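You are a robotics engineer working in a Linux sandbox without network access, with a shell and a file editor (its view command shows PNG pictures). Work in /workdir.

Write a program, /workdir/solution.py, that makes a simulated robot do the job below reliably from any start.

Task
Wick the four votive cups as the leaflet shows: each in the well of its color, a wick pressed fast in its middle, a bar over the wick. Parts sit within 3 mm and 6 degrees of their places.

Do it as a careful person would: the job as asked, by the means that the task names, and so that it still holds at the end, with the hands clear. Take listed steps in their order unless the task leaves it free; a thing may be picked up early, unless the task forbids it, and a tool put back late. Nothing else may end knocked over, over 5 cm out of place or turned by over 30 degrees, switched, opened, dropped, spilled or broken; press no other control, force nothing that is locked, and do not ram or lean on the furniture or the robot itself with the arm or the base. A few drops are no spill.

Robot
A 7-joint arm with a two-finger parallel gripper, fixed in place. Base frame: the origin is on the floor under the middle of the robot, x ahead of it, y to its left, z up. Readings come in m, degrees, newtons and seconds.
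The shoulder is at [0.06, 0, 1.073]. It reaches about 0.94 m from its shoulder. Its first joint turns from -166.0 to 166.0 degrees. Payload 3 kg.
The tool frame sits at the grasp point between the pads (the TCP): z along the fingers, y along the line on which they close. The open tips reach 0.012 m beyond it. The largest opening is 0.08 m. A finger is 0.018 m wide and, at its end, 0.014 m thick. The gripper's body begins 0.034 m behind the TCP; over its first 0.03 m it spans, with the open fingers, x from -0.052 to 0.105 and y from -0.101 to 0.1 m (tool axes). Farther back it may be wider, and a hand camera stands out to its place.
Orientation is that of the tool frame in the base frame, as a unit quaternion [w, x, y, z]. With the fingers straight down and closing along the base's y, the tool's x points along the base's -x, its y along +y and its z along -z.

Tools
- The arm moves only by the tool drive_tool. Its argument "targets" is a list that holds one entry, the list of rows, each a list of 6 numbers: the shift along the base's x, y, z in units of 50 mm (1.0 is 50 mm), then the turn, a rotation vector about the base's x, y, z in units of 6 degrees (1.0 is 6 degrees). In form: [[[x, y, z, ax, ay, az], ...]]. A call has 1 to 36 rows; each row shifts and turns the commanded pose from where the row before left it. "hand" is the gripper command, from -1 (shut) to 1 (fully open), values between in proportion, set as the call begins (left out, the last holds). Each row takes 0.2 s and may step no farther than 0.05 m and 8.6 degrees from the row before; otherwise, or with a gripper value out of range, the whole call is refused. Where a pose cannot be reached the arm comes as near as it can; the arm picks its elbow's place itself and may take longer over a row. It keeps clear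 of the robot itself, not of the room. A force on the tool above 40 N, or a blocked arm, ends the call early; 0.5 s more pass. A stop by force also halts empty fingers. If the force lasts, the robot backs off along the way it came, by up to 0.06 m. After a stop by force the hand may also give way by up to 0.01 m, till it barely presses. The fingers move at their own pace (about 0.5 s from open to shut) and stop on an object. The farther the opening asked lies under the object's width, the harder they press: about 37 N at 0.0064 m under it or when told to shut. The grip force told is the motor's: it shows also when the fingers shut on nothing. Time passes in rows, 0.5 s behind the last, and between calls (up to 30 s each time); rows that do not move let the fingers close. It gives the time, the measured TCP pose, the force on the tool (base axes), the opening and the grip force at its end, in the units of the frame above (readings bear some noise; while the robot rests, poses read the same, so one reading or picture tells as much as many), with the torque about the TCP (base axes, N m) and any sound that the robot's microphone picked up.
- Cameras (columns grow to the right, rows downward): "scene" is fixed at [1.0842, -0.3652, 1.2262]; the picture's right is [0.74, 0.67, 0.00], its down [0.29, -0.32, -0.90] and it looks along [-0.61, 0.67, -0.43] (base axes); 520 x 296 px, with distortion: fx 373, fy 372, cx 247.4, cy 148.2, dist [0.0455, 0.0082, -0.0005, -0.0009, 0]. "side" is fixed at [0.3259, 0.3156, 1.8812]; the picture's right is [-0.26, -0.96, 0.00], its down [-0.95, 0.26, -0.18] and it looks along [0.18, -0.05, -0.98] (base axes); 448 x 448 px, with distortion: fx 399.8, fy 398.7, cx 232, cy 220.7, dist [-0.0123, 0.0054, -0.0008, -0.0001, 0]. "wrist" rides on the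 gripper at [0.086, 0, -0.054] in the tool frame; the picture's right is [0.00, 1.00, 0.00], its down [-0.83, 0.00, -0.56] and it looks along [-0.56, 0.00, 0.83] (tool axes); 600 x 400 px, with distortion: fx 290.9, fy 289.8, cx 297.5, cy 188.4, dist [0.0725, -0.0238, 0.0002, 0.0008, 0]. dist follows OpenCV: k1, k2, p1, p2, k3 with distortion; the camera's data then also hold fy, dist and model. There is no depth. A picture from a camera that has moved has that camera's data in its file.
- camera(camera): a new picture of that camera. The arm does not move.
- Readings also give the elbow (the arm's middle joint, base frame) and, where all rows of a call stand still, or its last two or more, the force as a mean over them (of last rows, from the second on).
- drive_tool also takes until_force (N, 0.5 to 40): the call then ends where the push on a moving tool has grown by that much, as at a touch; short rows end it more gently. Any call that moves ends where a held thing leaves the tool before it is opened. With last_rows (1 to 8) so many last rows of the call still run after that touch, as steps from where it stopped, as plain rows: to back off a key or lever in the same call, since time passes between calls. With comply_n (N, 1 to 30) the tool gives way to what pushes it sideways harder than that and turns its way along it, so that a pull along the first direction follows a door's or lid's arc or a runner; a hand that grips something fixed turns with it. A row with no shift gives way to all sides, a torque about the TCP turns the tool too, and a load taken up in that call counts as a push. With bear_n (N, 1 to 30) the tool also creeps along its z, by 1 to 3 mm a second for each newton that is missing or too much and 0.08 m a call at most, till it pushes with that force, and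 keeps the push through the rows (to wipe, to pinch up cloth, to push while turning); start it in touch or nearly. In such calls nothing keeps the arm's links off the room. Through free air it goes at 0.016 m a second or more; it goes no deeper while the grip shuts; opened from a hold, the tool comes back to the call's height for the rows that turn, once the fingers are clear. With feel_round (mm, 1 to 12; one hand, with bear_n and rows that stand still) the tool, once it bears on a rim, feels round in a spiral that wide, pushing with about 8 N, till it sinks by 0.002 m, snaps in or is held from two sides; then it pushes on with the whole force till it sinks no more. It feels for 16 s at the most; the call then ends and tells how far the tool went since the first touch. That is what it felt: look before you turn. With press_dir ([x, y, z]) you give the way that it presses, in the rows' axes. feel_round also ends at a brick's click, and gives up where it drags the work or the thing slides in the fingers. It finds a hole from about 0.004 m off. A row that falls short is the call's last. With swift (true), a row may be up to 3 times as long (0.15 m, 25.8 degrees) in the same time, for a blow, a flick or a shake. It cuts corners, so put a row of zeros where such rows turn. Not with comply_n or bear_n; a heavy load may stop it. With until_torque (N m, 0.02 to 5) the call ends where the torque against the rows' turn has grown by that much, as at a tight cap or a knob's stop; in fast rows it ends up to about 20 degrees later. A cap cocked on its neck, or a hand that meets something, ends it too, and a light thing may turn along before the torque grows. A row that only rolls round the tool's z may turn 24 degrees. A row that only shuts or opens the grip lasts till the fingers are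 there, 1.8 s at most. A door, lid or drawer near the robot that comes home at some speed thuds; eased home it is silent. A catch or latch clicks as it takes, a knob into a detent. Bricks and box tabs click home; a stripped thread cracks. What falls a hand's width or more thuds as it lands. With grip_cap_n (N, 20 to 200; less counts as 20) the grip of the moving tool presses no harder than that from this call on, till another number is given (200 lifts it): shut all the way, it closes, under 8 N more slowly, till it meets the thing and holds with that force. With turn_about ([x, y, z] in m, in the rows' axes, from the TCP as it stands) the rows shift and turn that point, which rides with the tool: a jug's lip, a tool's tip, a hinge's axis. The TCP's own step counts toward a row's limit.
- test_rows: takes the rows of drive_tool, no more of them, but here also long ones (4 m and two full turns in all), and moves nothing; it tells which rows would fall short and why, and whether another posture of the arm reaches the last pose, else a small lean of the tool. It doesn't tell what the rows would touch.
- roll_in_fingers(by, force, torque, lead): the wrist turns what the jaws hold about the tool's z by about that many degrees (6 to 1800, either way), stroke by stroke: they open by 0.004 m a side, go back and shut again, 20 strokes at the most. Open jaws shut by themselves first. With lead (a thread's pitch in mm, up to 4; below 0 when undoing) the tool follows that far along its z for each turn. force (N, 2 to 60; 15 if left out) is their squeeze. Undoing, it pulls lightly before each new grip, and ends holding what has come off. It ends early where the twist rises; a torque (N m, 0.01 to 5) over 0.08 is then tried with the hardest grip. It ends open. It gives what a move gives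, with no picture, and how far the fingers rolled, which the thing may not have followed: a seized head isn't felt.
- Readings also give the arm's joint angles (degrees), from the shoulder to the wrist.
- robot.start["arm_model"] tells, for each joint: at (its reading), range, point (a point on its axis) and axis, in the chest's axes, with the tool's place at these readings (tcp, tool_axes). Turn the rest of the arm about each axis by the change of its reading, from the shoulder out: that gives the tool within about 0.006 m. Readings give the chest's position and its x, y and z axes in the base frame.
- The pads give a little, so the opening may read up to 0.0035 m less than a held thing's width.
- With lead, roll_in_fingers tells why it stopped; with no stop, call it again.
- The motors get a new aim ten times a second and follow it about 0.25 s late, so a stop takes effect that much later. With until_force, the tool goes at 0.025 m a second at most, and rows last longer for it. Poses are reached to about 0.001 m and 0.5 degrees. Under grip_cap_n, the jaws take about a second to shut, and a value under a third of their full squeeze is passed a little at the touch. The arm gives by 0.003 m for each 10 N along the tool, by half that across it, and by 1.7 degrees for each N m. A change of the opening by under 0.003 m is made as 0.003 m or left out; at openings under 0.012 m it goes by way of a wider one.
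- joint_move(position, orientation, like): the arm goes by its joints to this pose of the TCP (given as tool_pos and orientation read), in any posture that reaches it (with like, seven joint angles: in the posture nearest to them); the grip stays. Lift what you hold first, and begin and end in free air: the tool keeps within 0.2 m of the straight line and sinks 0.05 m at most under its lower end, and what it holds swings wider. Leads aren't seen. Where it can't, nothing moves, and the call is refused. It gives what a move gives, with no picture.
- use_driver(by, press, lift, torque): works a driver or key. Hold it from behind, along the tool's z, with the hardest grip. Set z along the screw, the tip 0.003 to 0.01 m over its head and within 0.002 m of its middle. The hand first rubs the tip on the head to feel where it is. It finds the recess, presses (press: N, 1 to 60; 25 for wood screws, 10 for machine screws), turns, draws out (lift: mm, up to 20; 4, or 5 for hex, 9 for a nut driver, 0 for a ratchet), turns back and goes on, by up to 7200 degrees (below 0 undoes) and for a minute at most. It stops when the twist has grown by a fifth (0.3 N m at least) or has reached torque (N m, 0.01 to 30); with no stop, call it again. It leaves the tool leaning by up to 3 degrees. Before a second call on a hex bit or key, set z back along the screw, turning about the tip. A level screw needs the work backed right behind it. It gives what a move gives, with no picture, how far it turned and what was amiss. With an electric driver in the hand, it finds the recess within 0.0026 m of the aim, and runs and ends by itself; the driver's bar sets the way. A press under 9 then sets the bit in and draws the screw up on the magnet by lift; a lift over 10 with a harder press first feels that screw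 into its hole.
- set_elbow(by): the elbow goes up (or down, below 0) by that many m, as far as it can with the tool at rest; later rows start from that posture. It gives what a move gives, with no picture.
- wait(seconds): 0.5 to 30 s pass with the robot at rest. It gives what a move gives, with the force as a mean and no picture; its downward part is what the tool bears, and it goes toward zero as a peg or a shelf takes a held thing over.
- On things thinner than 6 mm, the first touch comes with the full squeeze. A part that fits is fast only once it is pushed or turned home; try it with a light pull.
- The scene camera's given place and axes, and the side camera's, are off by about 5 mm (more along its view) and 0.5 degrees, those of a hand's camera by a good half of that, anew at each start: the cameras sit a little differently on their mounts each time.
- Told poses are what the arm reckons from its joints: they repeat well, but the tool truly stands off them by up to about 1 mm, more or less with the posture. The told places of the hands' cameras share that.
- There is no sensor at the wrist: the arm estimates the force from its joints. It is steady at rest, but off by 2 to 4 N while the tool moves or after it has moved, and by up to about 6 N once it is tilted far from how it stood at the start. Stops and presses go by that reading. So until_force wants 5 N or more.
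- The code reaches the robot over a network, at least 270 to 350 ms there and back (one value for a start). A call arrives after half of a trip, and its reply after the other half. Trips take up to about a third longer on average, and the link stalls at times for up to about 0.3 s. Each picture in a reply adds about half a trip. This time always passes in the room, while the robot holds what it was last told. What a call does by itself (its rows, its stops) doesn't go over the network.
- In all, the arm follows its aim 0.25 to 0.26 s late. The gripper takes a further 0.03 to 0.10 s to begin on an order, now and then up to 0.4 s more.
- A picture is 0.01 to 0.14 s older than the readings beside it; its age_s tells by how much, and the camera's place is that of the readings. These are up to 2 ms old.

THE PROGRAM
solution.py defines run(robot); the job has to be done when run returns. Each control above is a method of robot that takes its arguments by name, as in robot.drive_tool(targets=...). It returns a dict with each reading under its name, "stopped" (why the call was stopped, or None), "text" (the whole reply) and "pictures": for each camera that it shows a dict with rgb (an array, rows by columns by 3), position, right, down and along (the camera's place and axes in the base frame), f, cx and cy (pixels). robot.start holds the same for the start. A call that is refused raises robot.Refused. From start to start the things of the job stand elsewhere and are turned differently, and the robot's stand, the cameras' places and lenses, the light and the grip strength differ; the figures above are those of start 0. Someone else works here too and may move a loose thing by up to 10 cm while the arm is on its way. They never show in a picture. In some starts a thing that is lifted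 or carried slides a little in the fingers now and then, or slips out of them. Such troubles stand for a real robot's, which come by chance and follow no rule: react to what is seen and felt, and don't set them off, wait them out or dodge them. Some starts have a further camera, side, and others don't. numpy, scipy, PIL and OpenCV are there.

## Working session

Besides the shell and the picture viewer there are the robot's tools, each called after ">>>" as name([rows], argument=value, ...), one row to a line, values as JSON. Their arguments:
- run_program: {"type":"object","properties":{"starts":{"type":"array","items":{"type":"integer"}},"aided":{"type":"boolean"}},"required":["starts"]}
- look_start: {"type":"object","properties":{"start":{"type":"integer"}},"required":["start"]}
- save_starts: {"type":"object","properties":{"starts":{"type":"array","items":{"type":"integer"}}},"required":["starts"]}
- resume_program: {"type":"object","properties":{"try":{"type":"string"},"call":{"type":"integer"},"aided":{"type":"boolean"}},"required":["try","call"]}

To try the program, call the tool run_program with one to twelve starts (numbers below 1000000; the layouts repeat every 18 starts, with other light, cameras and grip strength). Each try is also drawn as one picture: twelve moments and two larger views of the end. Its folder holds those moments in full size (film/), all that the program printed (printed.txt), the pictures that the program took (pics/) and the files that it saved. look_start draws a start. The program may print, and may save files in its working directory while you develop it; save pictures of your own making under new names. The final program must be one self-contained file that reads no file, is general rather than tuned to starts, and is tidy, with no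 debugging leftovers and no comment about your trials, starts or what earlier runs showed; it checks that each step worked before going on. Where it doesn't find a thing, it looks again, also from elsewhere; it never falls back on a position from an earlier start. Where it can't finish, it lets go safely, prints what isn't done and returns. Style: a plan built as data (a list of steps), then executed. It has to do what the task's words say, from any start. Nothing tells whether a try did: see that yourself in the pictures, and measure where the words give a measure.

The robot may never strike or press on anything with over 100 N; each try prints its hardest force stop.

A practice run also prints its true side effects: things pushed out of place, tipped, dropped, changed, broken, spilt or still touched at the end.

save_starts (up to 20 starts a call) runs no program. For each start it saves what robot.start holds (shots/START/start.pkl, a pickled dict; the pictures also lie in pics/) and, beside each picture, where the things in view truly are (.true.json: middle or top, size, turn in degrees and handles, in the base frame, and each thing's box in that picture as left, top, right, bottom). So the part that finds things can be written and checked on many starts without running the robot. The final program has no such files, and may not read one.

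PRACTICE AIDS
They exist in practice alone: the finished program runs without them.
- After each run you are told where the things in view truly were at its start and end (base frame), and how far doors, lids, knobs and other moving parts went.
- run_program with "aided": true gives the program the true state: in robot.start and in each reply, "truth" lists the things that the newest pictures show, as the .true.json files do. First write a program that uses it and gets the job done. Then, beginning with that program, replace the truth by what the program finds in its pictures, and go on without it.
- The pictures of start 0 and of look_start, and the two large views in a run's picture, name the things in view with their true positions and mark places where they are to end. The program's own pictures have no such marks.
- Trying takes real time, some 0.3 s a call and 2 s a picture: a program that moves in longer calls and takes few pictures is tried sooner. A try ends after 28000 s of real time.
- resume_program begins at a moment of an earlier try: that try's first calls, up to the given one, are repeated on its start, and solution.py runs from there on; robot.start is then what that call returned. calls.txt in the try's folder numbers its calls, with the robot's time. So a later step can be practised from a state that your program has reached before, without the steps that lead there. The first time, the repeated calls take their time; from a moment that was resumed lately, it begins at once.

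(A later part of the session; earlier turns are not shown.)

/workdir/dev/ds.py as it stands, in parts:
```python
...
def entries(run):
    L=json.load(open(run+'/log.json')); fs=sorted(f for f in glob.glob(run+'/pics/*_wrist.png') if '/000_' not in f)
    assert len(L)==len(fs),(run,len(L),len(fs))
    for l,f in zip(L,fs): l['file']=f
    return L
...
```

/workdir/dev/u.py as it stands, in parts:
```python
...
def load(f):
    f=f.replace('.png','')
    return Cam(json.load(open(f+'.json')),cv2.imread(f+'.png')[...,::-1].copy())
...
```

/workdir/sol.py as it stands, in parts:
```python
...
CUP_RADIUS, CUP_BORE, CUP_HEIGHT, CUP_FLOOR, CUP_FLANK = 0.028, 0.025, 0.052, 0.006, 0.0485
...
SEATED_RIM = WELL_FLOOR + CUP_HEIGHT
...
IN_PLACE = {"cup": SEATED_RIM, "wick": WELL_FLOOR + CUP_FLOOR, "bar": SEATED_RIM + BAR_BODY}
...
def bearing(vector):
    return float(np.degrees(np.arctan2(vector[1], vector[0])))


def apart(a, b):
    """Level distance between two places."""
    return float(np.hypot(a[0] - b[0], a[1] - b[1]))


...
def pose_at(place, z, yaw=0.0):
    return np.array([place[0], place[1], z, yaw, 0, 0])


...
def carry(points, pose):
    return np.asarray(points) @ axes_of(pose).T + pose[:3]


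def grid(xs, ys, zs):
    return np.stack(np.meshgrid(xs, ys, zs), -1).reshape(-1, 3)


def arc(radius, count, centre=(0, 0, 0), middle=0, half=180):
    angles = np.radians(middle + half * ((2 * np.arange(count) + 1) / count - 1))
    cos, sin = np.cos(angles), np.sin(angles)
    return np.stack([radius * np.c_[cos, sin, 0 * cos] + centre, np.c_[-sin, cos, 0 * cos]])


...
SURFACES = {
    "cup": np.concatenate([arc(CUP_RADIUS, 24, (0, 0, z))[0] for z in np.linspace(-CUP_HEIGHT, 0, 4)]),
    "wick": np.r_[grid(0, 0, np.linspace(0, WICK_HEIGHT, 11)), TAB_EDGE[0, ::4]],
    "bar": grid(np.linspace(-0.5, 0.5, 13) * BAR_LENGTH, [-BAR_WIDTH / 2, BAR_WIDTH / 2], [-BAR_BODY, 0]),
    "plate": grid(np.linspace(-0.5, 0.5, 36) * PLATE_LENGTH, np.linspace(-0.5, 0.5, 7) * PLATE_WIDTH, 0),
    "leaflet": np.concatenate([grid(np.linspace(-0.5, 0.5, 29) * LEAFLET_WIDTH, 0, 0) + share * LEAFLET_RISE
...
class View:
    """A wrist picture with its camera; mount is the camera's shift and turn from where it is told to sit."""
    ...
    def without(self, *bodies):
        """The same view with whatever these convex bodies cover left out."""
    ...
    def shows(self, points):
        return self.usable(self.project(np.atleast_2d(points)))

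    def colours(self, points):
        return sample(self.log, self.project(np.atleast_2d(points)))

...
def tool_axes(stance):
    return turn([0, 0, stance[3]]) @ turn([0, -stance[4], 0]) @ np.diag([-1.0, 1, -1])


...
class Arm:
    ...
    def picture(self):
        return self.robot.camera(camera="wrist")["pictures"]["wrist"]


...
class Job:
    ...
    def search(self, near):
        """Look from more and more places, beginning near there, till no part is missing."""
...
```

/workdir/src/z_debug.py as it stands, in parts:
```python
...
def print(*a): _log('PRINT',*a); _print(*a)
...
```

```bash
cd /workdir && grep -n -B7 "819.9 #456 PULL" runs/042_start109/out.txt | cut -c1-170; grep -n -B7 "3233.0 #2190 PULL" runs/042_start112/out.txt | cut -c1-170; grep -n -B7 "849.3 #477 PULL" runs/042_start109/out.txt | cut -c1-170; echo; grep -n -B16 -A22 "PULL blue True 0 " runs/042_start119/out.txt | head -60 | cut -c1-170
```

```text
348- 806.1 #447   m rim q0.79 d [-0.  -1.   1.   0.   0.4 -0.4] tool [ 1.4 -0.3 38.3] err [ 1.1 -0.6  1. ] tilt 0
349- 808.5 #448 < press_and_pull -> False
350- 808.5 #448 PULL red True 2 False [0.752, 0.752]
351- 808.5 #448 > press_and_pull red [0.1497 0.3724 0.833 ] 1.5000
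352- 812.8 #451   m rim q0.74 d [-1.1 -0.4 -0.3  0.   0.6  0.1] tool [ 0.2  0.1 36.4] err [ 0.  -0.  -0.3] tilt 0
353- 817.6 #455   m rim q0.80 d [ 0.  -1.   1.2  0.   0.3 -0.1] tool [ 2.   0.2 38.5] err [ 1.2 -0.7  1.2] tilt 0
354- 819.9 #456 < press_and_pull -> True
355: 819.9 #456 PULL red True 1.5 True [0.752, 0.752]
1267-3219.4 #2181   m rim q0.69 d [-0.5 -1.2  0.6  0.  -0.2  0.2] tool [-0.5 -1.  38. ] err [-0.6 -1.3  0.6] tilt 0
1268-3221.7 #2182 < press_and_pull -> False
1269-3221.7 #2182 PULL white True 1.5 False [0.752, 0.752]
1270-3221.7 #2182 > press_and_pull white [-0.12    0.6618  0.833 ] 2
1271-3225.9 #2185   m rim q0.63 d [-0.1 -0.  -0.6  0.  -0.   0.6] tool [-1.1 -1.4 36.4] err [-0.1 -0.2 -0.6] tilt 0
1272-3230.7 #2189   m rim q0.76 d [-0.6 -1.6  0.8  0.  -0.1  0.4] tool [ 0.5 -0.8 37.6] err [-0.6 -1.7  0.8] tilt 0
1273-3233.0 #2190 < press_and_pull -> True
1274:3233.0 #2190 PULL white True 2 True [0.752, 0.752]
372- 837.4 #469   m rim q0.81 d [ 0.3  0.1 -0.1  0.  -0.   0. ] tool [ -0.4 -39.4  68.5] err [-0.1 -0.6 -0.1] tilt 0
373- 837.4 #469 < wick_offset -> [-0.    -0.001  0.   ]
374- 839.8 #471 m rim q0.71 d [-0.1 -0.1 -0.   0.   0.   0. ] tool [-0.3  0.3 56. ] err [-0.5 -0.8 -0. ] tilt 0
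375- 839.8 #471 > press_and_pull blue [0.2055 0.4371 0.833 ] 0
376- 845.1 #474   m rim q0.76 d [ 0.6 -0.5  1.1  0.   0.2 -0.2] tool [-0.2 -0.4 36. ] err [ 0.2 -1.2  1.1] tilt 0
377- 847.0 #476   m rim q0.66 d [-0.3  0.1  2.2  0.   0.3 -0.1] tool [-1.4 -0.  37.4] err [-0.7 -0.7 -0.8] tilt 0
378- 849.3 #477 < press_and_pull -> False
379: 849.3 #477 PULL blue True 0 False [0.752, 0.755]

527-1270.1 #784 PRINT last look at the red cup: there is no bar that the hand can get at
528-1270.1 #784 > lay_bar blue
529-1270.1 #784   > check_seat bar blue
530-1275.8 #786     m plate q0.90 d [ 0.4 -0.2 -0.1 -0.   0.   0. ] tool [ 11.1  42.6 126. ] err [-0.4 -1.1 -0.1] tilt 0
531-1275.8 #786     m bar q0.97 d [-1.4 -0.9  0.5 -0.2  0.   0.1] tool [ 0.5  0.8 72.5] err [-0.7 -1.5  0.5] tilt 0
532-1275.8 #786   < check_seat -> 
533-1278.6 #788 m plate q0.90 d [-0.4  0.1 -0.2 -0.   0.   0. ] tool [ 11.3  43.4 124.6] err [-0.7 -1.  -0.3] tilt 0
534-1278.6 #788 > wick_offset blue
535-1280.9 #790   m rim q0.92 d [-0.2 -0.6  0.1  0.  -0.  -0. ] tool [-0.4 39.5 68.1] err [-0.9 -1.1  0.1] tilt 0
536-1283.4 #792   m rim q0.94 d [-0.3 -1.   0.1  0.   0.  -0.1] tool [  0.6 -39.8  68. ] err [-1.  -1.5  0.1] tilt 0
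537-1283.4 #792 < wick_offset -> [-0.0001 -0.0003  0.    ]
538-1285.8 #794 m rim q0.93 d [-0.3 -0.8  0.1  0.   0.  -0. ] tool [-0.6  0.1 55.8] err [-1.  -1.3  0.1] tilt 0
539-1285.8 #794 > press_and_pull blue [0.1708 0.5774 0.833 ] 0
540-1291.7 #797   m rim q0.76 d [-0.4 -0.9  0.7  0.   0.   0.3] tool [-0.   0.1 35.8] err [-1.1 -1.4  0.7] tilt 0
541-1293.6 #799   m rim q0.77 d [-0.5 -0.5 -0.1  0.   0.2 -0.3] tool [-0.5 -0.  39.5] err [-1.2 -1.1 -0.1] tilt 0
542-1295.9 #800 < press_and_pull -> False
543:1295.9 #800 PULL blue True 0 False [0.752, 0.752]
544-1295.9 #800 > press_and_pull blue [0.1708 0.5774 0.833 ] 1.5000
545-1300.0 #803   m rim q0.79 d [-0.5 -1.   0.6  0.   0.1  0.3] tool [-0.8 -1.1 35.9] err [-1.3 -1.5  0.6] tilt 0
546-1303.4 #806   m rim q0.86 d [ 0.2 -1.5  0.2  0.  -0.1 -0.2] tool [-0.9 -1.4 39.2] err [-0.5 -2.   0.2] tilt 0
547-1305.7 #807 < press_and_pull -> False
548-1305.7 #807 PULL blue True 1.5 False [0.752, 0.752]
549-1305.7 #807 > press_and_pull blue [0.1708 0.5774 0.833 ] 2
550-1309.9 #810   m rim q0.80 d [ 0.2 -1.6  0.5  0.   0.1  0.3] tool [-0.5 -1.4 35.8] err [-0.6 -2.2  0.5] tilt 0
551-1316.3 #815   m rim q0.78 d [-0.1 -1.3  0.2  0.  -0.  -0.1] tool [-0.4 -1.1 38.6] err [-0.8 -1.8  0.2] tilt 0
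552-1318.6 #816 < press_and_pull -> False
553-1318.6 #816 PULL blue True 2 False [0.752, 0.752]
554-1318.6 #816 > press_and_pull blue [0.1708 0.5774 0.833 ] 1.5000
555-1322.8 #819   m rim q0.80 d [-0.1 -1.6 -0.   0.   0.  -0.1] tool [-0.7 -0.3 35.9] err [-0.9 -2.1 -0. ] tilt 0
556-1329.1 #824   m rim q0.77 d [ 0.  -1.2 -0.1  0.   0.2 -0.1] tool [-0.9 -0.4 38.2] err [-0.7 -1.8 -0.1] tilt 0
557-1331.4 #825 < press_and_pull -> False
558-1331.4 #825 PULL blue True 1.5 False [0.752, 0.752]
559-1331.4 #825 > press_and_pull blue [0.1708 0.5774 0.833 ] 2.5000
560-1335.6 #828   m rim q0.77 d [-0.  -1.3 -0.3  0.   0.  -0.2] tool [-0.8 -0.5 36.2] err [-0.8 -1.9 -0.3] tilt 0
561-1342.0 #833   m rim q0.82 d [-0.2 -1.3  0.3  0.  -0.  -0.1] tool [-0.4 -0.4 38.5] err [-0.9 -1.9  0.3] tilt 0
562-1344.4 #834 < press_and_pull -> False
563-1344.4 #834 PULL blue True 2.5 False [0.752, 0.752]
564-1344.4 #834 > press_and_pull blue [0.1708 0.5774 0.833 ] 1.5000
565-1348.7 #837   m rim q0.76 d [-0.5 -1.8  0.6  0.   0.   0.3] tool [ 0.1 -1.2 35.2] err [-1.2 -2.3  0.6] tilt 0
--
704-1707.7 #1086 PRINT last look at the blue cup: the wick does not stand a light pull
705-1709.4 #1087 > lay_bar blue
706-1709.4 #1087   > check_seat bar blue
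707-1711.3 #1089     m plate q0.90 d [ 0.1  0.   0.2 -0.   0.   0. ] tool [ 12.4  41.9 125.5] err [-0.6 -0.9 -0.2] tilt 0
708-1711.3 #1089     m bar q0.96 d [-0.5 -0.8  0.5 -1.3  0.1  0. ] tool [ 1.1 -0.5 71.8] err [-1.1 -1.3  0.5] tilt 0
709-1711.3 #1089   < check_seat -> 
710-1714.0 #1091 m plate q0.90 d [ 0.2 -0.2 -0.1  0.   0.   0. ] tool [ 11.7  42.4 125.8] err [-0.4 -1.2 -0.2] tilt 0
711-1714.0 #1091 > wick_offset blue
712-1716.4 #1093   m rim q0.96 d [-0.9 -0.7  0.   0.   0.  -0.1] tool [ 0.4 39.9 68.4] err [-1.3 -1.4  0. ] tilt 0
713-1719.0 #1095   m rim q0.93 d [-0.8 -1.2  0.3  0.   0.1 -0.1] tool [  0.7 -39.4  67.7] err [-1.3 -1.9  0.3] tilt 0
714-1719.0 #1095 < wick_offset -> [-0.0001 -0.0002  0.    ]
715-1721.3 #1097 m rim q0.91 d [-0.7 -1.1  0.2  0.   0.1 -0. ] tool [ 0.9  0.1 56. ] err [-1.1 -1.9  0.2] tilt 0
716-1721.3 #1097 > press_and_pull blue [0.1708 0.5769 0.833 ] 0
717-1726.9 #1100   m rim q0.79 d [-0.9 -1.   0.2  0.  -0.1 -0.2] tool [-1.  -0.3 36.1] err [-1.3 -1.7  0.2] tilt 0
718-1728.8 #1102   m rim q0.72 d [-0.7  0.  -0.6  0.   0.1  0.8] tool [-2.1 -0.6 39.7] err [-1.1 -0.7 -0.6] tilt 0
719-1731.3 #1103 < press_and_pull -> False
720:1731.3 #1103 PULL blue True 0 False [0.752, 0.752]
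721-1731.3 #1103 > press_and_pull blue [0.1708 0.5769 0.833 ] 1.5000
722-1735.7 #1106   m rim q0.80 d [-0.9 -0.9  0.1  0.  -0.  -0.2] tool [-1.1 -0.3 36.3] err [-1.3 -1.7  0.1] tilt 0
723-1739.2 #1109   m rim q0.86 d [-1.  -1.4  0.3  0.   0.  -0. ] tool [-0.9 -0.2 39.1] err [-1.4 -2.2  0.3] tilt 0
```

```bash
cd /workdir && cat > dev/t15.py <<'E'
import json,glob,re,numpy as np,sys
for r in sorted(glob.glob('runs/042_*')):
    L={l['n']:l for l in json.load(open(r+'/log.json'))}; A={int(a[0]):a for a in json.load(open(r+'/aim.json'))}
    rows=[]
    for ln in open(r+'/out.txt'):
        m=re.search(r'#(\d+) +PULL (\w+) (\w+) ([\d.]+) (\w+) \[.*, (.*)\]',ln)
        if not m or m[3]=='False': continue
        n=int(m[1]); ns=sorted(k for k in L if k<n)[-2:]; l0,l1=L[ns[0]],L[ns[1]]
        def tn(l,name): return min((t for t in l['truth'] if name in t['name']),key=lambda t:np.hypot(*np.subtract(t['centre'],l['tool_pos'])[:2]))
        cu,wk,b=tn(l0,'cup'),tn(l0,'wick'),tn(l0,'bar'); wk1=tn(l1,'wick')
        F=[round(A[k][-1]-A[ns[0]-1][-1],1) for k in range(ns[0]+1,ns[1]-1)]
        rows.append((m[2],m[4],m[6],'wk-cup',np.round(np.subtract(wk['centre'],cu['centre'])[:2]*1000),'tilt',wk['tilt'],'bar-cup',np.round(np.subtract(b['centre'],cu['centre'])[:2]*1000),b['yaw'],'tcp-cup',np.round(np.subtract(l0['tool_pos'],cu['centre'])[:2]*1000,1),'foot',wk['foot_top_z'][0],wk1['foot_top_z'][0],F))
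    print(r); last=None; k=0
    for x in rows:
        k=k+1 if x[0]==last else 0; last=x[0]
        if k<4 or x[2]!='0.752': print('  ',k,*x)
E
python3 dev/t15.py | cut -c1-170
```

```text
runs/042_start108
   0 red 0 0.752 wk-cup [0. 0.] tilt 0 bar-cup [0. 0.] -176.0 tcp-cup [ 0.4 -0.5] foot 0.758 0.761 []
   1 red 1.5 0.755 wk-cup [0. 0.] tilt 0 bar-cup [0. 0.] -176.0 tcp-cup [ 0.5 -0.2] foot 0.758 0.761 [2.5]
   0 blue 0 0.752 wk-cup [0. 1.] tilt 0 bar-cup [0. 1.] 4.0 tcp-cup [0.5 0. ] foot 0.758 0.761 []
   1 blue 1.5 0.752 wk-cup [0. 0.] tilt 0 bar-cup [0. 0.] 4.0 tcp-cup [ 0.3 -0.1] foot 0.758 0.761 [2.2]
   2 blue 2 0.752 wk-cup [0. 1.] tilt 1 bar-cup [0. 1.] 4.0 tcp-cup [0.9 0.7] foot 0.758 0.76 [0.1, 1.5, 1.6, 1.8, 4.1]
   3 blue 1.5 0.752 wk-cup [0. 0.] tilt 1 bar-cup [0. 1.] 3.0 tcp-cup [0.4 0.5] foot 0.758 0.76 [1.4, 1.6]
   42 blue 1.5 0.755 wk-cup [-1.  0.] tilt 0 bar-cup [0. 0.] 0.0 tcp-cup [0.7 0.2] foot 0.758 0.761 [-0.1, 2.4]
   0 green 0 0.752 wk-cup [0. 1.] tilt 0 bar-cup [-1.  1.] 7.0 tcp-cup [0.  1.1] foot 0.758 0.761 []
   1 green 1.5 0.752 wk-cup [0. 1.] tilt 0 bar-cup [-1.  2.] 7.0 tcp-cup [0.2 0.8] foot 0.758 0.761 [1.4, 1.4, 2.2]
   2 green 2 0.752 wk-cup [0. 0.] tilt 0 bar-cup [0. 0.] 7.0 tcp-cup [-0.2  0. ] foot 0.758 0.761 [0.0, 1.1, 2.3]
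   3 green 1.5 0.752 wk-cup [-1.  1.] tilt 1 bar-cup [0. 1.] 7.0 tcp-cup [-0.1  1. ] foot 0.758 0.761 [0.1, 1.6]
   60 green 1.5 0.754 wk-cup [-1.  0.] tilt 0 bar-cup [0. 0.] 5.0 tcp-cup [ 0.4 -0.5] foot 0.758 0.76 [0.1, 2.4]
   0 white 0 0.752 wk-cup [0. 0.] tilt 0 bar-cup [0. 0.] 4.0 tcp-cup [0.5 0.2] foot 0.758 0.761 []
   1 white 1.5 0.752 wk-cup [0. 0.] tilt 0 bar-cup [0. 0.] 4.0 tcp-cup [ 0.3 -0.1] foot 0.758 0.76 [0.0, 1.0, 2.5]
   2 white 2 0.752 wk-cup [-1.  0.] tilt 0 bar-cup [0. 1.] 4.0 tcp-cup [ 0.2 -0.1] foot 0.758 0.761 [1.4, 1.5, 6.2]
   3 white 1.5 0.752 wk-cup [-1.  0.] tilt 0 bar-cup [0. 1.] 4.0 tcp-cup [0.3 0. ] foot 0.758 0.761 [0.0, 1.3, 2.1]
runs/042_start109
   0 red 0 0.752 wk-cup [-1.  0.] tilt 0 bar-cup [-1.  0.] -40.0 tcp-cup [-0.2 -0.5] foot 0.758 0.762 []
   1 red 1.5 0.754 wk-cup [-1.  0.] tilt 0 bar-cup [-1.  0.] -40.0 tcp-cup [-0.3 -0.8] foot 0.758 0.76 [-0.1, 2.7]
   2 red 2 0.752 wk-cup [-1.  1.] tilt 0 bar-cup [-1.  0.] -40.0 tcp-cup [-0.5  0.4] foot 0.758 0.761 [0.0, 3.1]
   3 red 1.5 0.752 wk-cup [-1.  0.] tilt 0 bar-cup [0. 0.] -40.0 tcp-cup [-0.5  0.2] foot 0.758 0.762 [0.0, 2.0]
   0 blue 0 0.755 wk-cup [ 0. -1.] tilt 0 bar-cup [ 0. -1.] 140.0 tcp-cup [-0.1 -1.6] foot 0.758 0.761 []
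   1 blue 1.5 0.754 wk-cup [ 0. -1.] tilt 0 bar-cup [-1. -1.] 142.0 tcp-cup [-0.2 -1.8] foot 0.758 0.76 [0.0, 2.4]
   0 green 0 0.752 wk-cup [1. 0.] tilt 0 bar-cup [0. 0.] 140.0 tcp-cup [ 1.  -0.5] foot 0.758 0.761 []
   1 green 1.5 0.752 wk-cup [ 0. -1.] tilt 1 bar-cup [-1. -1.] 143.0 tcp-cup [-0.6 -1.3] foot 0.758 0.761 [0.0, 1.8]
   2 green 2 0.754 wk-cup [0. 0.] tilt 0 bar-cup [-1. -1.] 143.0 tcp-cup [ 0.8 -0.7] foot 0.758 0.761 [0.0, 2.2]
   0 white 0 0.755 wk-cup [0. 0.] tilt 0 bar-cup [0. 0.] 141.0 tcp-cup [ 1.  -0.6] foot 0.758 0.761 []
runs/042_start110
   0 red 0 0.755 wk-cup [0. 0.] tilt 0 bar-cup [0. 0.] 131.0 tcp-cup [-0.3  0.5] foot 0.758 0.761 []
   0 blue 0 0.752 wk-cup [1. 0.] tilt 0 bar-cup [1. 0.] -48.0 tcp-cup [0.3 1.1] foot 0.758 0.762 []
   1 blue 1.5 0.755 wk-cup [0. 0.] tilt 0 bar-cup [-1. -1.] -47.0 tcp-cup [-0.9  0.5] foot 0.758 0.761 [2.1]
   0 green 0 0.755 wk-cup [0. 0.] tilt 0 bar-cup [1. 0.] -49.0 tcp-cup [0.  1.1] foot 0.758 0.761 []
   0 white 0 0.752 wk-cup [ 1. -1.] tilt 0 bar-cup [ 1. -1.] 132.0 tcp-cup [1.1 0.1] foot 0.758 0.761 []
   1 white 1.5 0.754 wk-cup [ 1. -1.] tilt 0 bar-cup [ 1. -1.] 132.0 tcp-cup [1. 0.] foot 0.758 0.76 [2.4]
runs/042_start111
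   0 red 0 0.752 wk-cup [0. 0.] tilt 0 bar-cup [0. 1.] 34.0 tcp-cup [0.4 0.5] foot 0.758 0.761 []
   1 red 1.5 0.754 wk-cup [0. 0.] tilt 0 bar-cup [0. 1.] 34.0 tcp-cup [-0.9  0.3] foot 0.758 0.761 [-0.2, 2.2]
   0 blue 0 0.752 wk-cup [-1.  0.] tilt 0 bar-cup [-1.  0.] -146.0 tcp-cup [-0.8  0.1] foot 0.758 0.762 []
   1 blue 1.5 0.752 wk-cup [0. 0.] tilt 0 bar-cup [-1.  0.] -146.0 tcp-cup [-1.  -0.6] foot 0.758 0.761 [-0.1, 2.3]
   2 blue 2 0.754 wk-cup [-1.  1.] tilt 0 bar-cup [0. 1.] -146.0 tcp-cup [-0.6  1.2] foot 0.758 0.76 [0.0, 2.5]
   0 green 0 0.754 wk-cup [0. 0.] tilt 1 bar-cup [0. 0.] -146.0 tcp-cup [0.2 0.6] foot 0.758 0.761 []
   0 white 0 0.752 wk-cup [-1. -1.] tilt 0 bar-cup [-1.  0.] -147.0 tcp-cup [-1.4 -0.3] foot 0.758 0.762 []
   1 white 1.5 0.752 wk-cup [-1.  0.] tilt 0 bar-cup [-1.  0.] -147.0 tcp-cup [-1.2  0.6] foot 0.758 0.761 [1.8]
   2 white 2 0.752 wk-cup [-1.  0.] tilt 1 bar-cup [-1.  0.] -147.0 tcp-cup [-1.4  0.5] foot 0.758 0.76 [1.7, 1.6, 2.8]
   3 white 1.5 0.752 wk-cup [-1.  0.] tilt 1 bar-cup [-1.  0.] -147.0 tcp-cup [-1.3  0.6] foot 0.758 0.76 [-0.2, -0.2, 1.4, 4.2]
   83 white 1.5 0.754 wk-cup [0. 0.] tilt 0 bar-cup [-1.  0.] -151.0 tcp-cup [-1.4 -0.1] foot 0.758 0.76 [0.1, 0.1, 2.5]
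runs/042_start112
   0 blue 0 0.752 wk-cup [-1.  0.] tilt 0 bar-cup [-1.  0.] 91.0 tcp-cup [-0.9 -1.2] foot 0.758 0.761 []
   1 blue 1.5 0.752 wk-cup [-1.  0.] tilt 0 bar-cup [-1.  0.] 91.0 tcp-cup [-0.8 -1.2] foot 0.758 0.761 [2.5]
   2 blue 2 0.752 wk-cup [-1.  0.] tilt 0 bar-cup [-1.  0.] 91.0 tcp-cup [-0.9 -1.3] foot 0.758 0.761 [2.3]
   3 blue 1.5 0.752 wk-cup [-1.  0.] tilt 0 bar-cup [-1.  0.] 91.0 tcp-cup [-0.7 -1.4] foot 0.758 0.761 [2.0]
   0 green 0 0.752 wk-cup [0. 0.] tilt 0 bar-cup [0. 0.] 91.0 tcp-cup [ 0. -1.] foot 0.758 0.761 []
   1 green 1.5 0.752 wk-cup [0. 1.] tilt 0 bar-cup [0. 0.] 90.0 tcp-cup [-0.7  0.4] foot 0.758 0.761 [2.3]
   2 green 2 0.752 wk-cup [0. 1.] tilt 0 bar-cup [0. 0.] 90.0 tcp-cup [-0.6  0.5] foot 0.758 0.761 [1.7, 3.6]
   3 green 1.5 0.752 wk-cup [ 0. -1.] tilt 0 bar-cup [ 0. -1.] 90.0 tcp-cup [ 0.1 -0.2] foot 0.758 0.761 [3.4]
   0 white 0 0.752 wk-cup [-1.  0.] tilt 0 bar-cup [-2.  0.] 91.0 tcp-cup [-1.7 -0.6] foot 0.758 0.761 []
   1 white 1.5 0.752 wk-cup [-2.  0.] tilt 0 bar-cup [-2.  0.] 91.0 tcp-cup [-2.  -1.6] foot 0.758 0.76 [0.8, 1.2, 3.9]
   2 white 2 0.752 wk-cup [-1. -1.] tilt 1 bar-cup [0. 0.] 89.0 tcp-cup [-0.9 -0.9] foot 0.758 0.76 [0.0, 2.1]
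runs/042_start113
runs/042_start114
runs/042_start115
runs/042_start116
runs/042_start117
   0 red 0 0.752 wk-cup [-1.  0.] tilt 0 bar-cup [ 0. -1.] -71.0 tcp-cup [-1.3 -0.7] foot 0.758 0.761 []
   1 red 1.5 0.754 wk-cup [0. 0.] tilt 0 bar-cup [-1.  0.] -71.0 tcp-cup [-1.   0.7] foot 0.758 0.76 [2.8]
   0 blue 0 0.752 wk-cup [0. 0.] tilt 1 bar-cup [0. 0.] 109.0 tcp-cup [-1.4  0.3] foot 0.758 0.761 []
   1 blue 1.5 0.752 wk-cup [-1.  0.] tilt 1 bar-cup [-1.  0.] 109.0 tcp-cup [-2.1 -0.5] foot 0.758 0.761 [1.9]
   2 blue 2 0.752 wk-cup [-1.  0.] tilt 0 bar-cup [-1.  0.] 109.0 tcp-cup [-1.   0.3] foot 0.758 0.761 [0.1, 2.2]
   3 blue 1.5 0.755 wk-cup [0. 0.] tilt 0 bar-cup [-1.  0.] 109.0 tcp-cup [-0.9  0.4] foot 0.758 0.761 [2.7]
   0 green 0 0.752 wk-cup [-2.  0.] tilt 0 bar-cup [-1.  0.] 109.0 tcp-cup [-2.1 -1.5] foot 0.758 0.762 []
   1 green 1.5 0.752 wk-cup [-1.  0.] tilt 0 bar-cup [-1.  0.] 109.0 tcp-cup [-2.  -0.2] foot 0.758 0.761 [0.1, 1.6]
   2 green 2 0.754 wk-cup [-1.  0.] tilt 0 bar-cup [-1.  0.] 109.0 tcp-cup [-1.1 -0.5] foot 0.758 0.76 [0.0, 2.3]
   0 white 0 0.752 wk-cup [-1. -1.] tilt 1 bar-cup [-1.  0.] 112.0 tcp-cup [-1.6 -0.3] foot 0.758 0.761 []
   1 white 1.5 0.752 wk-cup [-1. -1.] tilt 0 bar-cup [-1.  0.] 112.0 tcp-cup [-1.1 -2.1] foot 0.758 0.76 [0.2, 0.9, 2.3]
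   2 white 2 0.752 wk-cup [-1. -1.] tilt 1 bar-cup [-1.  0.] 112.0 tcp-cup [-1.8 -0.8] foot 0.758 0.76 [0.1, 1.5, 2.9]
   3 white 1.5 0.752 wk-cup [-1. -1.] tilt 0 bar-cup [-1.  0.] 112.0 tcp-cup [-1.1 -1.5] foot 0.758 0.761 [1.5]
runs/042_start118
   0 red 0 0.752 wk-cup [-1.  0.] tilt 0 bar-cup [-1.  0.] -34.0 tcp-cup [-2.  -0.1] foot 0.758 0.762 []
   1 red 1.5 0.755 wk-cup [-1.  0.] tilt 0 bar-cup [-1.  0.] -34.0 tcp-cup [-1.9  0.1] foot 0.758 0.761 [2.6]
   0 blue 0 0.752 wk-cup [0. 0.] tilt 0 bar-cup [0. 1.] 146.0 tcp-cup [-0.5  0.1] foot 0.758 0.761 []
   1 blue 1.5 0.752 wk-cup [0. 0.] tilt 0 bar-cup [0. 1.] 146.0 tcp-cup [-1.6  0.6] foot 0.758 0.761 [-0.1, 2.7]
   2 blue 2 0.754 wk-cup [0. 0.] tilt 0 bar-cup [0. 1.] 146.0 tcp-cup [-0.6  0. ] foot 0.758 0.76 [2.2]
   0 green 0 0.752 wk-cup [0. 1.] tilt 0 bar-cup [-1.  1.] -34.0 tcp-cup [-1.   1.3] foot 0.758 0.761 []
   1 green 1.5 0.754 wk-cup [0. 1.] tilt 0 bar-cup [-1.  1.] -34.0 tcp-cup [-0.9  1. ] foot 0.758 0.76 [2.3]
   0 white 0 0.752 wk-cup [-1. -1.] tilt 0 bar-cup [-1.  0.] 147.0 tcp-cup [-2.5 -0.7] foot 0.758 0.762 []
   1 white 1.5 0.752 wk-cup [-1. -1.] tilt 0 bar-cup [-1.  0.] 147.0 tcp-cup [-1.5 -0.9] foot 0.758 0.761 [2.5]
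   2 white 2 0.752 wk-cup [-1. -1.] tilt 0 bar-cup [-1.  0.] 147.0 tcp-cup [-2.4 -0.3] foot 0.758 0.761 [2.2]
   3 white 1.5 0.752 wk-cup [ 0. -1.] tilt 0 bar-cup [-1.  0.] 147.0 tcp-cup [-1.6  0.1] foot 0.758 0.761 [0.5, 0.7, 0.3, 3.8]
   4 white 2.5 0.753 wk-cup [-1. -1.] tilt 1 bar-cup [-1.  0.] 146.0 tcp-cup [-1.9 -0.8] foot 0.758 0.76 [2.3, 1.8, 1.8, 4.1]
runs/042_start119
   0 red 0 0.752 wk-cup [-1.  0.] tilt 0 bar-cup [-1.  0.] 84.0 tcp-cup [-1.8 -1.9] foot 0.758 0.761 []
   1 red 1.5 0.752 wk-cup [-2.  0.] tilt 1 bar-cup [-1.  0.] 84.0 tcp-cup [-2.4 -0.6] foot 0.758 0.76 [0.7, 1.0, 1.9]
   2 red 2 0.752 wk-cup [-1.  0.] tilt 1 bar-cup [-2.  0.] 84.0 tcp-cup [-1.3 -1.2] foot 0.758 0.761 [-0.1, 1.5, 5.5]
   3 red 1.5 0.752 wk-cup [-2.  0.] tilt 1 bar-cup [-2.  0.] 84.0 tcp-cup [-2.3 -0.7] foot 0.758 0.761 [0.1, 1.6]
   0 blue 0 0.752 wk-cup [-1. -1.] tilt 0 bar-cup [-1.  0.] -96.0 tcp-cup [-0.6 -1.2] foot 0.758 0.761 []
   1 blue 1.5 0.752 wk-cup [-1. -1.] tilt 1 bar-cup [-1.  0.] -96.0 tcp-cup [-1.9 -1.6] foot 0.758 0.761 [2.3]
   2 blue 2 0.752 wk-cup [-1. -1.] tilt 1 bar-cup [-1. -1.] -95.0 tcp-cup [-1.8 -1.8] foot 0.758 0.761 [1.3, 1.3, 2.6]
   3 blue 1.5 0.752 wk-cup [-1. -1.] tilt 1 bar-cup [0. 0.] -95.0 tcp-cup [-0.9 -1.9] foot 0.758 0.76 [1.2, 1.1, 1.6]
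   0 green 0 0.755 wk-cup [-1.  1.] tilt 0 bar-cup [-1.  0.] -96.0 tcp-cup [-1.5 -0.3] foot 0.758 0.761 []
   0 white 0 0.752 wk-cup [-1.  0.] tilt 0 bar-cup [-1.  0.] 85.0 tcp-cup [-1.1 -0.4] foot 0.758 0.762 []
   1 white 1.5 0.752 wk-cup [-1.  0.] tilt 1 bar-cup [-1.  0.] 85.0 tcp-cup [-0.7 -1.7] foot 0.758 0.762 [2.3]
   2 white 2 0.752 wk-cup [-1.  0.] tilt 0 bar-cup [-1.  0.] 85.0 tcp-cup [-1.1 -0.5] foot 0.758 0.761 [-0.1, 2.6]
   3 white 1.5 0.754 wk-cup [-1.  0.] tilt 0 bar-cup [-1.  1.] 85.0 tcp-cup [-1.1  0.3] foot 0.758 0.76 [0.8, 1.4, 2.3]
```

```bash
cd /workdir && sed -e "s/if k<4 or x\[2\]!='0.752'/if (r[-3:],x[0]) in (('108','blue'),('112','green')) and k<48/" -e "s/print('  ',k,\*x)/print(k,x[1],x[2],x[4],x[6],x[8],x[9],x[11],x[13],x[14],x[15])/" dev/t15.py > dev/t16.py; python3 dev/t16.py | cut -c1-140; python3 dev/m.py 2>&1 | head -3; cat dev/m.py
```

```text
runs/042_start108
0 0 0.752 [0. 1.] 0 [0. 1.] 4.0 [0.5 0. ] 0.758 0.761 []
1 1.5 0.752 [0. 0.] 0 [0. 0.] 4.0 [ 0.3 -0.1] 0.758 0.761 [2.2]
2 2 0.752 [0. 1.] 1 [0. 1.] 4.0 [0.9 0.7] 0.758 0.76 [0.1, 1.5, 1.6, 1.8, 4.1]
3 1.5 0.752 [0. 0.] 1 [0. 1.] 3.0 [0.4 0.5] 0.758 0.76 [1.4, 1.6]
4 2.5 0.752 [0. 0.] 1 [0. 1.] 3.0 [1.4 0. ] 0.758 0.76 [1.4, 1.5, 2.2, 4.6]
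5 1.5 0.752 [0. 0.] 1 [0. 1.] 3.0 [1.2 0.4] 0.758 0.76 [0.0, 1.4, 2.3]
6 2 0.752 [-1.  0.] 0 [0. 1.] 3.0 [0.1 0.4] 0.758 0.761 [-0.1, 1.6, 2.2]
7 1.5 0.752 [-1.  1.] 1 [0. 1.] 3.0 [0.6 1.1] 0.758 0.761 [1.0, 1.1, 2.3]
8 4 0.752 [0. 0.] 1 [-1.  0.] 2.0 [ 0.7 -0.6] 0.758 0.759 [1.5, 2.3, 2.0, 3.6, 2.1, 5.1]
9 1.5 0.752 [-1.  0.] 0 [0. 1.] 2.0 [ 1.1 -0.2] 0.758 0.761 [1.1, 1.9]
10 2 0.752 [-1.  0.] 1 [-1.  0.] 2.0 [0.2 0.6] 0.758 0.761 [0.1, 1.5, 1.1, 2.5]
11 1.5 0.752 [-1.  0.] 0 [-1.  0.] 2.0 [0.2 0. ] 0.758 0.761 [0.0, 1.4, 2.6]
12 2.5 0.752 [-1.  1.] 1 [0. 1.] 2.0 [0.8 0.8] 0.758 0.76 [1.4, 1.7, 2.8]
13 1.5 0.752 [-1.  0.] 0 [0. 1.] 2.0 [0.6 0. ] 0.758 0.761 [2.3]
14 2 0.752 [-1.  1.] 1 [0. 1.] 2.0 [1.  0.7] 0.758 0.761 [1.4, 2.1]
15 1.5 0.752 [-1.  0.] 1 [0. 1.] 2.0 [ 0.6 -0.1] 0.758 0.761 [1.6]
16 4 0.752 [0. 0.] 1 [0. 1.] 2.0 [0.6 0.1] 0.758 0.759 [0.1, 1.3, 1.1, 2.0, 4.0]
17 1.5 0.752 [0. 1.] 0 [0. 1.] 2.0 [1.2 0.3] 0.758 0.761 [1.8]
18 2 0.752 [0. 1.] 1 [0. 1.] 2.0 [0.4 0.2] 0.758 0.76 [1.5, 1.6, 2.5]
19 1.5 0.752 [-1.  0.] 0 [0. 1.] 1.0 [0.3 0.1] 0.758 0.76 [0.0, 1.2, 0.9, 1.8]
20 2.5 0.752 [-1.  0.] 1 [0. 1.] 2.0 [ 0.5 -0.3] 0.758 0.761 [0.0, 1.7, 2.7]
21 1.5 0.752 [-1.  1.] 1 [0. 1.] 2.0 [0.6 1. ] 0.758 0.76 [1.1, 1.1, 1.5]
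22 2 0.752 [0. 0.] 1 [0. 1.] 2.0 [ 1.  -0.1] 0.758 0.76 [0.0, 1.5, 1.5, 2.6]
23 1.5 0.752 [-1.  0.] 1 [0. 1.] 2.0 [0.6 0.2] 0.758 0.761 [1.5]
24 4 0.752 [-1.  0.] 1 [0. 1.] 2.0 [0.7 0.4] 0.758 0.76 [0.0, 1.7, 2.4, 2.4, 4.0]
25 1.5 0.752 [-1.  0.] 0 [0. 1.] 2.0 [ 0.  -0.4] 0.758 0.761 [1.0, 1.6]
26 2 0.752 [-1.  0.] 1 [0. 0.] 2.0 [0.8 0.6] 0.758 0.76 [1.4, 1.0, 2.1]
27 1.5 0.752 [-1.  0.] 1 [0. 1.] 2.0 [-0.3  0.3] 0.758 0.76 [0.0, 1.2, 2.0]
28 2.5 0.752 [-1.  0.] 0 [0. 1.] 2.0 [1.1 0.2] 0.758 0.761 [0.1, 2.3, 2.1, 3.5]
29 1.5 0.752 [-1.  0.] 1 [0. 1.] 2.0 [0.1 0.2] 0.758 0.76 [1.3, 1.7]
30 2 0.752 [0. 0.] 1 [0. 1.] 2.0 [0.5 0.2] 0.759 0.762 [1.1, 1.0, 2.8]
31 1.5 0.752 [-1.  0.] 1 [0. 1.] 2.0 [0.8 0.5] 0.758 0.761 [0.1, 1.7]
32 4 0.752 [-1.  0.] 1 [0. 1.] 2.0 [0.7 0.5] 0.758 0.76 [1.7, 1.8, 3.2, 4.4]
33 0 0.752 [0. 0.] 2 [0. 1.] 2.0 [ 1.  -0.3] 0.758 0.761 []
34 1.5 0.752 [0. 0.] 1 [0. 1.] 2.0 [0.3 0.3] 0.758 0.761 [1.5]
35 2 0.752 [0. 1.] 1 [0. 1.] 2.0 [1.4 0.7] 0.758 0.76 [0.0, 1.5, 2.4]
36 1.5 0.752 [0. 0.] 1 [0. 1.] 2.0 [ 0.8 -0.4] 0.758 0.76 [1.9]
37 2.5 0.752 [0. 0.] 0 [0. 1.] 2.0 [ 0.9 -0.1] 0.758 0.76 [2.3, 2.0, 2.9]
38 1.5 0.752 [-1.  0.] 1 [0. 1.] 1.0 [0.7 0.2] 0.758 0.761 [-0.1, 1.6]
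39 2 0.752 [0. 0.] 0 [0. 1.] 1.0 [1.  0.1] 0.759 0.761 [0.1, 0.1, 1.0, 1.8, 2.2]
40 1.5 0.752 [0. 1.] 2 [0. 1.] 0.0 [1.2 1.1] 0.758 0.761 [1.7]
41 4 0.752 [0. 0.] 1 [0. 1.] 0.0 [0.6 0.4] 0.758 0.761 [1.4, 1.5, 2.5, 4.2]
42 1.5 0.755 [-1.  0.] 0 [0. 0.] 0.0 [0.7 0.2] 0.758 0.761 [-0.1, 2.4]
runs/042_start109
runs/042_start110
runs/042_start111
runs/042_start112
0 0 0.752 [0. 0.] 0 [0. 0.] 91.0 [ 0. -1.] 0.758 0.761 []
1 1.5 0.752 [0. 1.] 0 [0. 0.] 90.0 [-0.7  0.4] 0.758 0.761 [2.3]
2 2 0.752 [0. 1.] 0 [0. 0.] 90.0 [-0.6  0.5] 0.758 0.761 [1.7, 3.6]
3 1.5 0.752 [ 0. -1.] 0 [ 0. -1.] 90.0 [ 0.1 -0.2] 0.758 0.761 [3.4]
4 2.5 0.752 [0. 0.] 0 [0. 0.] 90.0 [-0.3  0.2] 0.758 0.76 [1.3, 1.3, 1.3, 3.3]
5 1.5 0.752 [ 0. -1.] 1 [-1.  0.] 90.0 [-0.4 -0.9] 0.758 0.761 [-0.1, 2.0]
6 2 0.752 [ 0. -1.] 1 [0. 0.] 90.0 [ 0.3 -0.2] 0.758 0.761 [0.0, 2.0]
7 1.5 0.752 [ 0. -1.] 1 [ 0. -1.] 90.0 [-0.2 -1.3] 0.758 0.761 [2.2]
8 4 0.752 [-1. -1.] 1 [0. 0.] 90.0 [-1.  -0.8] 0.758 0.76 [0.0, 1.1, 2.5, 5.4]
9 1.5 0.752 [-1.  0.] 1 [-1.  0.] 90.0 [-0.8  0.2] 0.758 0.76 [0.0, 0.5, 0.4, 1.7]
10 2 0.752 [1. 0.] 0 [0. 0.] 90.0 [0.6 0.4] 0.758 0.761 [1.3, 2.0]
11 1.5 0.752 [-1.  0.] 1 [0. 0.] 90.0 [-0.9  0.1] 0.758 0.761 [0.9, 1.4, 2.3]
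12 2.5 0.752 [0. 0.] 0 [0. 0.] 90.0 [ 0.  -0.2] 0.758 0.759 [0.0, 0.0, 0.1, 1.3, 4.1]
13 1.5 0.752 [ 0. -1.] 1 [0. 0.] 90.0 [-0.7  0.7] 0.758 0.76 [0.1, 0.4, -1.0, 1.0, 2.6]
14 2 0.752 [0. 0.] 0 [-1.  0.] 89.0 [-0.7  1.1] 0.758 0.76 [0.0, 1.4, -0.2, 2.0]
15 1.5 0.752 [0. 0.] 1 [-1.  0.] 89.0 [-0.4  1.4] 0.758 0.761 [0.0, 1.7]
16 4 0.752 [0. 0.] 1 [-1.  0.] 89.0 [-0.6  1.2] 0.758 0.759 [1.2, 0.0, 1.0, 3.0, 2.2, 5.2]
17 1.5 0.752 [0. 0.] 1 [-1.  0.] 89.0 [-0.6  2. ] 0.758 0.761 [1.9]
18 2 0.752 [0. 0.] 1 [0. 0.] 89.0 [0.4 1.4] 0.758 0.761 [2.0]
19 1.5 0.752 [0. 0.] 1 [0. 0.] 89.0 [-0.9  1.4] 0.758 0.761 [0.0, 2.1]
20 2.5 0.752 [0. 0.] 1 [0. 0.] 89.0 [-0.1  0.9] 0.758 0.76 [0.1, 1.5, 2.3, 3.2]
21 1.5 0.752 [0. 0.] 1 [0. 0.] 89.0 [-1.   1.3] 0.758 0.761 [1.9]
22 2 0.752 [0. 0.] 1 [-1.  0.] 89.0 [-0.1  1. ] 0.758 0.76 [0.0, 1.8, 1.7, 2.2]
23 1.5 0.752 [0. 0.] 1 [0. 0.] 89.0 [0.4 2. ] 0.758 0.761 [0.0, 1.6]
24 4 0.752 [0. 0.] 1 [ 0. -1.] 89.0 [-0.5  1. ] 0.758 0.759 [1.1, 1.4, 1.9, 2.6, 5.4]
25 1.5 0.752 [0. 0.] 0 [0. 0.] 89.0 [0.1 0.8] 0.758 0.761 [2.5]
26 2 0.752 [0. 0.] 0 [0. 0.] 89.0 [-0.9  1.3] 0.758 0.76 [1.2, 0.7, 1.7, 5.8]
27 1.5 0.752 [0. 0.] 1 [-1.  0.] 89.0 [-0.4  1.5] 0.758 0.76 [0.0, 1.8]
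28 2.5 0.752 [0. 0.] 1 [-1.  0.] 89.0 [-0.6  1.4] 0.758 0.76 [0.0, 1.6, 2.4, 11.1]
29 1.5 0.752 [0. 0.] 1 [-1.  0.] 89.0 [-0.4  1. ] 0.758 0.761 [1.9]
30 2 0.752 [0. 0.] 1 [0. 0.] 89.0 [0.1 1.9] 0.758 0.76 [1.4, 2.1]
31 1.5 0.752 [0. 0.] 1 [0. 0.] 89.0 [-0.7  0.8] 0.758 0.76 [0.0, 0.8, 1.2, 1.1, 1.8]
32 4 0.752 [0. 0.] 1 [-1.  0.] 89.0 [-0.7  1.1] 0.758 0.759 [0.8, 1.3, 2.6, 3.7, 8.2]
33 0 0.752 [-1.  0.] 0 [-1.  0.] 89.0 [-1.  -1.5] 0.758 0.762 []
34 1.5 0.752 [ 0. -1.] 0 [-1.  0.] 89.0 [-0.1 -1.6] 0.758 0.761 [2.6]
35 2 0.752 [-1.  0.] 0 [-1.  0.] 89.0 [-1.  -1.1] 0.758 0.759 [1.9, 1.7, 1.2, 4.1]
36 1.5 0.752 [-1.  0.] 1 [-1.  0.] 88.0 [-1.1 -1.3] 0.758 0.76 [0.0, 2.2]
37 2.5 0.752 [0. 0.] 1 [-1.  0.] 88.0 [-0.2 -1.7] 0.758 0.76 [1.3, 1.7, 2.3, 4.9]
38 1.5 0.752 [0. 0.] 1 [-1.  0.] 88.0 [-0.5 -1.4] 0.758 0.76 [-0.1, 0.0, 2.0]
39 2 0.752 [0. 0.] 1 [-1.  0.] 88.0 [-0.4 -1.3] 0.758 0.761 [0.0, 1.9, 2.0]
40 1.5 0.752 [-1.  0.] 2 [-1.  0.] 88.0 [-0.7 -0.8] 0.758 0.76 [0.1, 0.7, 0.8, 1.7]
41 4 0.752 [-1.  0.] 2 [-1.  0.] 88.0 [-0.7 -0.9] 0.758 0.759 [0.0, 1.6, 1.9, 2.4, 4.8]
42 1.5 0.752 [-1.  0.] 1 [-1.  0.] 88.0 [-0.7 -2.2] 0.759 0.761 [-0.4, -0.4, 0.9, 0.8, 3.4]
43 2 0.752 [-1.  0.] 1 [-1.  0.] 88.0 [-0.9 -1.1] 0.758 0.76 [0.0, 1.4, 2.0]
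44 1.5 0.752 [0. 0.] 1 [-1.  0.] 87.0 [-0.1 -1.4] 0.758 0.761 [2.9]
45 2.5 0.752 [-1. -1.] 1 [-1.  0.] 87.0 [-1.1 -1.4] 0.758 0.758 [0.0, 0.5, 0.2, 0.4, 1.3, 0.6, 1.3, 4.2]
46 1.5 0.752 [0. 0.] 2 [-1.  0.] 87.0 [-0.5 -0.8] 0.758 0.76 [0.0, 0.0, 1.5]
47 2 0.752 [-1.  0.] 1 [-1.  0.] 87.0 [-1. -2.] 0.758 0.76 [1.6, 1.7, 2.5]
runs/042_start113
runs/042_start114
runs/042_start115
runs/042_start116
runs/042_start117
runs/042_start118
runs/042_start119
Traceback (most recent call last):
  File "/workdir/dev/m.py", line 3, in <module>
    out,cols,sc=sys.argv[1],int(sys.argv[2]),float(sys.argv[3])
import sys,cv2,numpy as np
# m.py out cols scale files...
out,cols,sc=sys.argv[1],int(sys.argv[2]),float(sys.argv[3])
ims=[]
for f in sys.argv[4:]:
    im=cv2.imread(f); im=cv2.resize(im,None,fx=sc,fy=sc,interpolation=cv2.INTER_CUBIC if sc>1 else cv2.INTER_AREA)
    cv2.putText(im,f.split('/')[-1][:-4],(3,14),0,0.5,(0,255,255),1); ims.append(im)
H=max(i.shape[0] for i in ims);W=max(i.shape[1] for i in ims)
ims=[cv2.copyMakeBorder(i,0,H-i.shape[0],0,W-i.shape[1],0) for i in ims]
while len(ims)%cols: ims.append(ims[0]*0)
cv2.imwrite(out,np.vstack([np.hstack(ims[i:i+cols]) for i in range(0,len(ims),cols)]))
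```

```bash
cd /workdir && cat > dev/t17.py <<'E'
import json,glob,re,sys,numpy as np,collections
sys.path[:0]=['.','dev']; from sol import *; import ds
res=[]
for r in sorted(glob.glob('runs/042_*')):
    L={l['n']:l for l in ds.entries(r)}; mount=np.array(json.load(open(r+'/mount.json'))); k=0
    for ln in open(r+'/out.txt'):
        m=re.search(r'#(\d+) +PULL (\w+) (\w+) ([\d.]+) (\w+) \[.*, (.*)\]',ln)
        if not m: continue
        k+=1
        if m[6]=='0.752' and m[5]=='False' and k>25 and k%5: continue
        n=int(m[1]); l0,l1=[L[k] for k in sorted(k for k in L if k<n)[-2:]]
        v0,v1=[View(ds.picture(l['file']),mount,l['opening']) for l in(l0,l1)]
        cu=min((t for t in l0['truth'] if 'cup' in t['name']),key=lambda t:apart(t['centre'],l0['tool_pos']))
        c=pose_at(np.array(cu['centre'])+np.random.uniform(-.0007,.0007,3),SEATED_RIM)
        pts=np.concatenate([arc(rr,90,c[:3])[0] for rr in np.linspace(CUP_BORE-0.001,CUP_RADIUS+0.001,6)])
        if m[3]=='True':
            bar=carry(SURFACES['bar'],pose_at(c,IN_PLACE['bar'],bearing(v0.tool_axes[:,0]))); v0=v0.without(bar); v1=v1.without(bar)
        shifts=grid(*[np.linspace(-.002,.002,9)]*2,np.linspace(-0.001,0.005,13))
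        pts=pts[v0.shows(pts)&v1.shows(pts)]
        e=np.abs(v1.colours(pts+shifts[:,None])-v0.colours(pts)).mean((1,2)); d=shifts[e.argmin()]
        lo,hi=e[shifts[:,2]<0.0007].min(),e[shifts[:,2]>0.0013].min()
        res.append((m[6],m[3],round(d[2]*1000,1),round(lo/hi,2),m[2],len(pts)))
c=collections.Counter(x[:3] for x in res)
for k in sorted(c): print(k,c[k],[x[3] for x in res if x[:3]==k][:8])
print(np.percentile([x[3] for x in res if x[0]=='0.752'],[50,90,99,100]),np.percentile([x[3] for x in res if x[0]>'0.753'],[0,5,50]))
E
time python3 dev/t17.py
```

```text
Traceback (most recent call last):
  File "/workdir/dev/t17.py", line 20, in <module>
    e=np.abs(v1.colours(pts+shifts[:,None])-v0.colours(pts)).mean((1,2)); d=shifts[e.argmin()]
             ~~~~~~~~~~^^^^^^^^^^^^^^^^^^^^
  File "/workdir/sol.py", line 212, in colours
    return sample(self.log, self.project(np.atleast_2d(points)))
  File "/workdir/sol.py", line 138, in sample
    rows = np.ascontiguousarray(pixels, np.float32).reshape(-1, pixels.shape[-2], 2)
ValueError: cannot reshape array of size 0 into shape (0,2)

real	0m1.529s
user	0m1.195s
sys	0m0.269s
```

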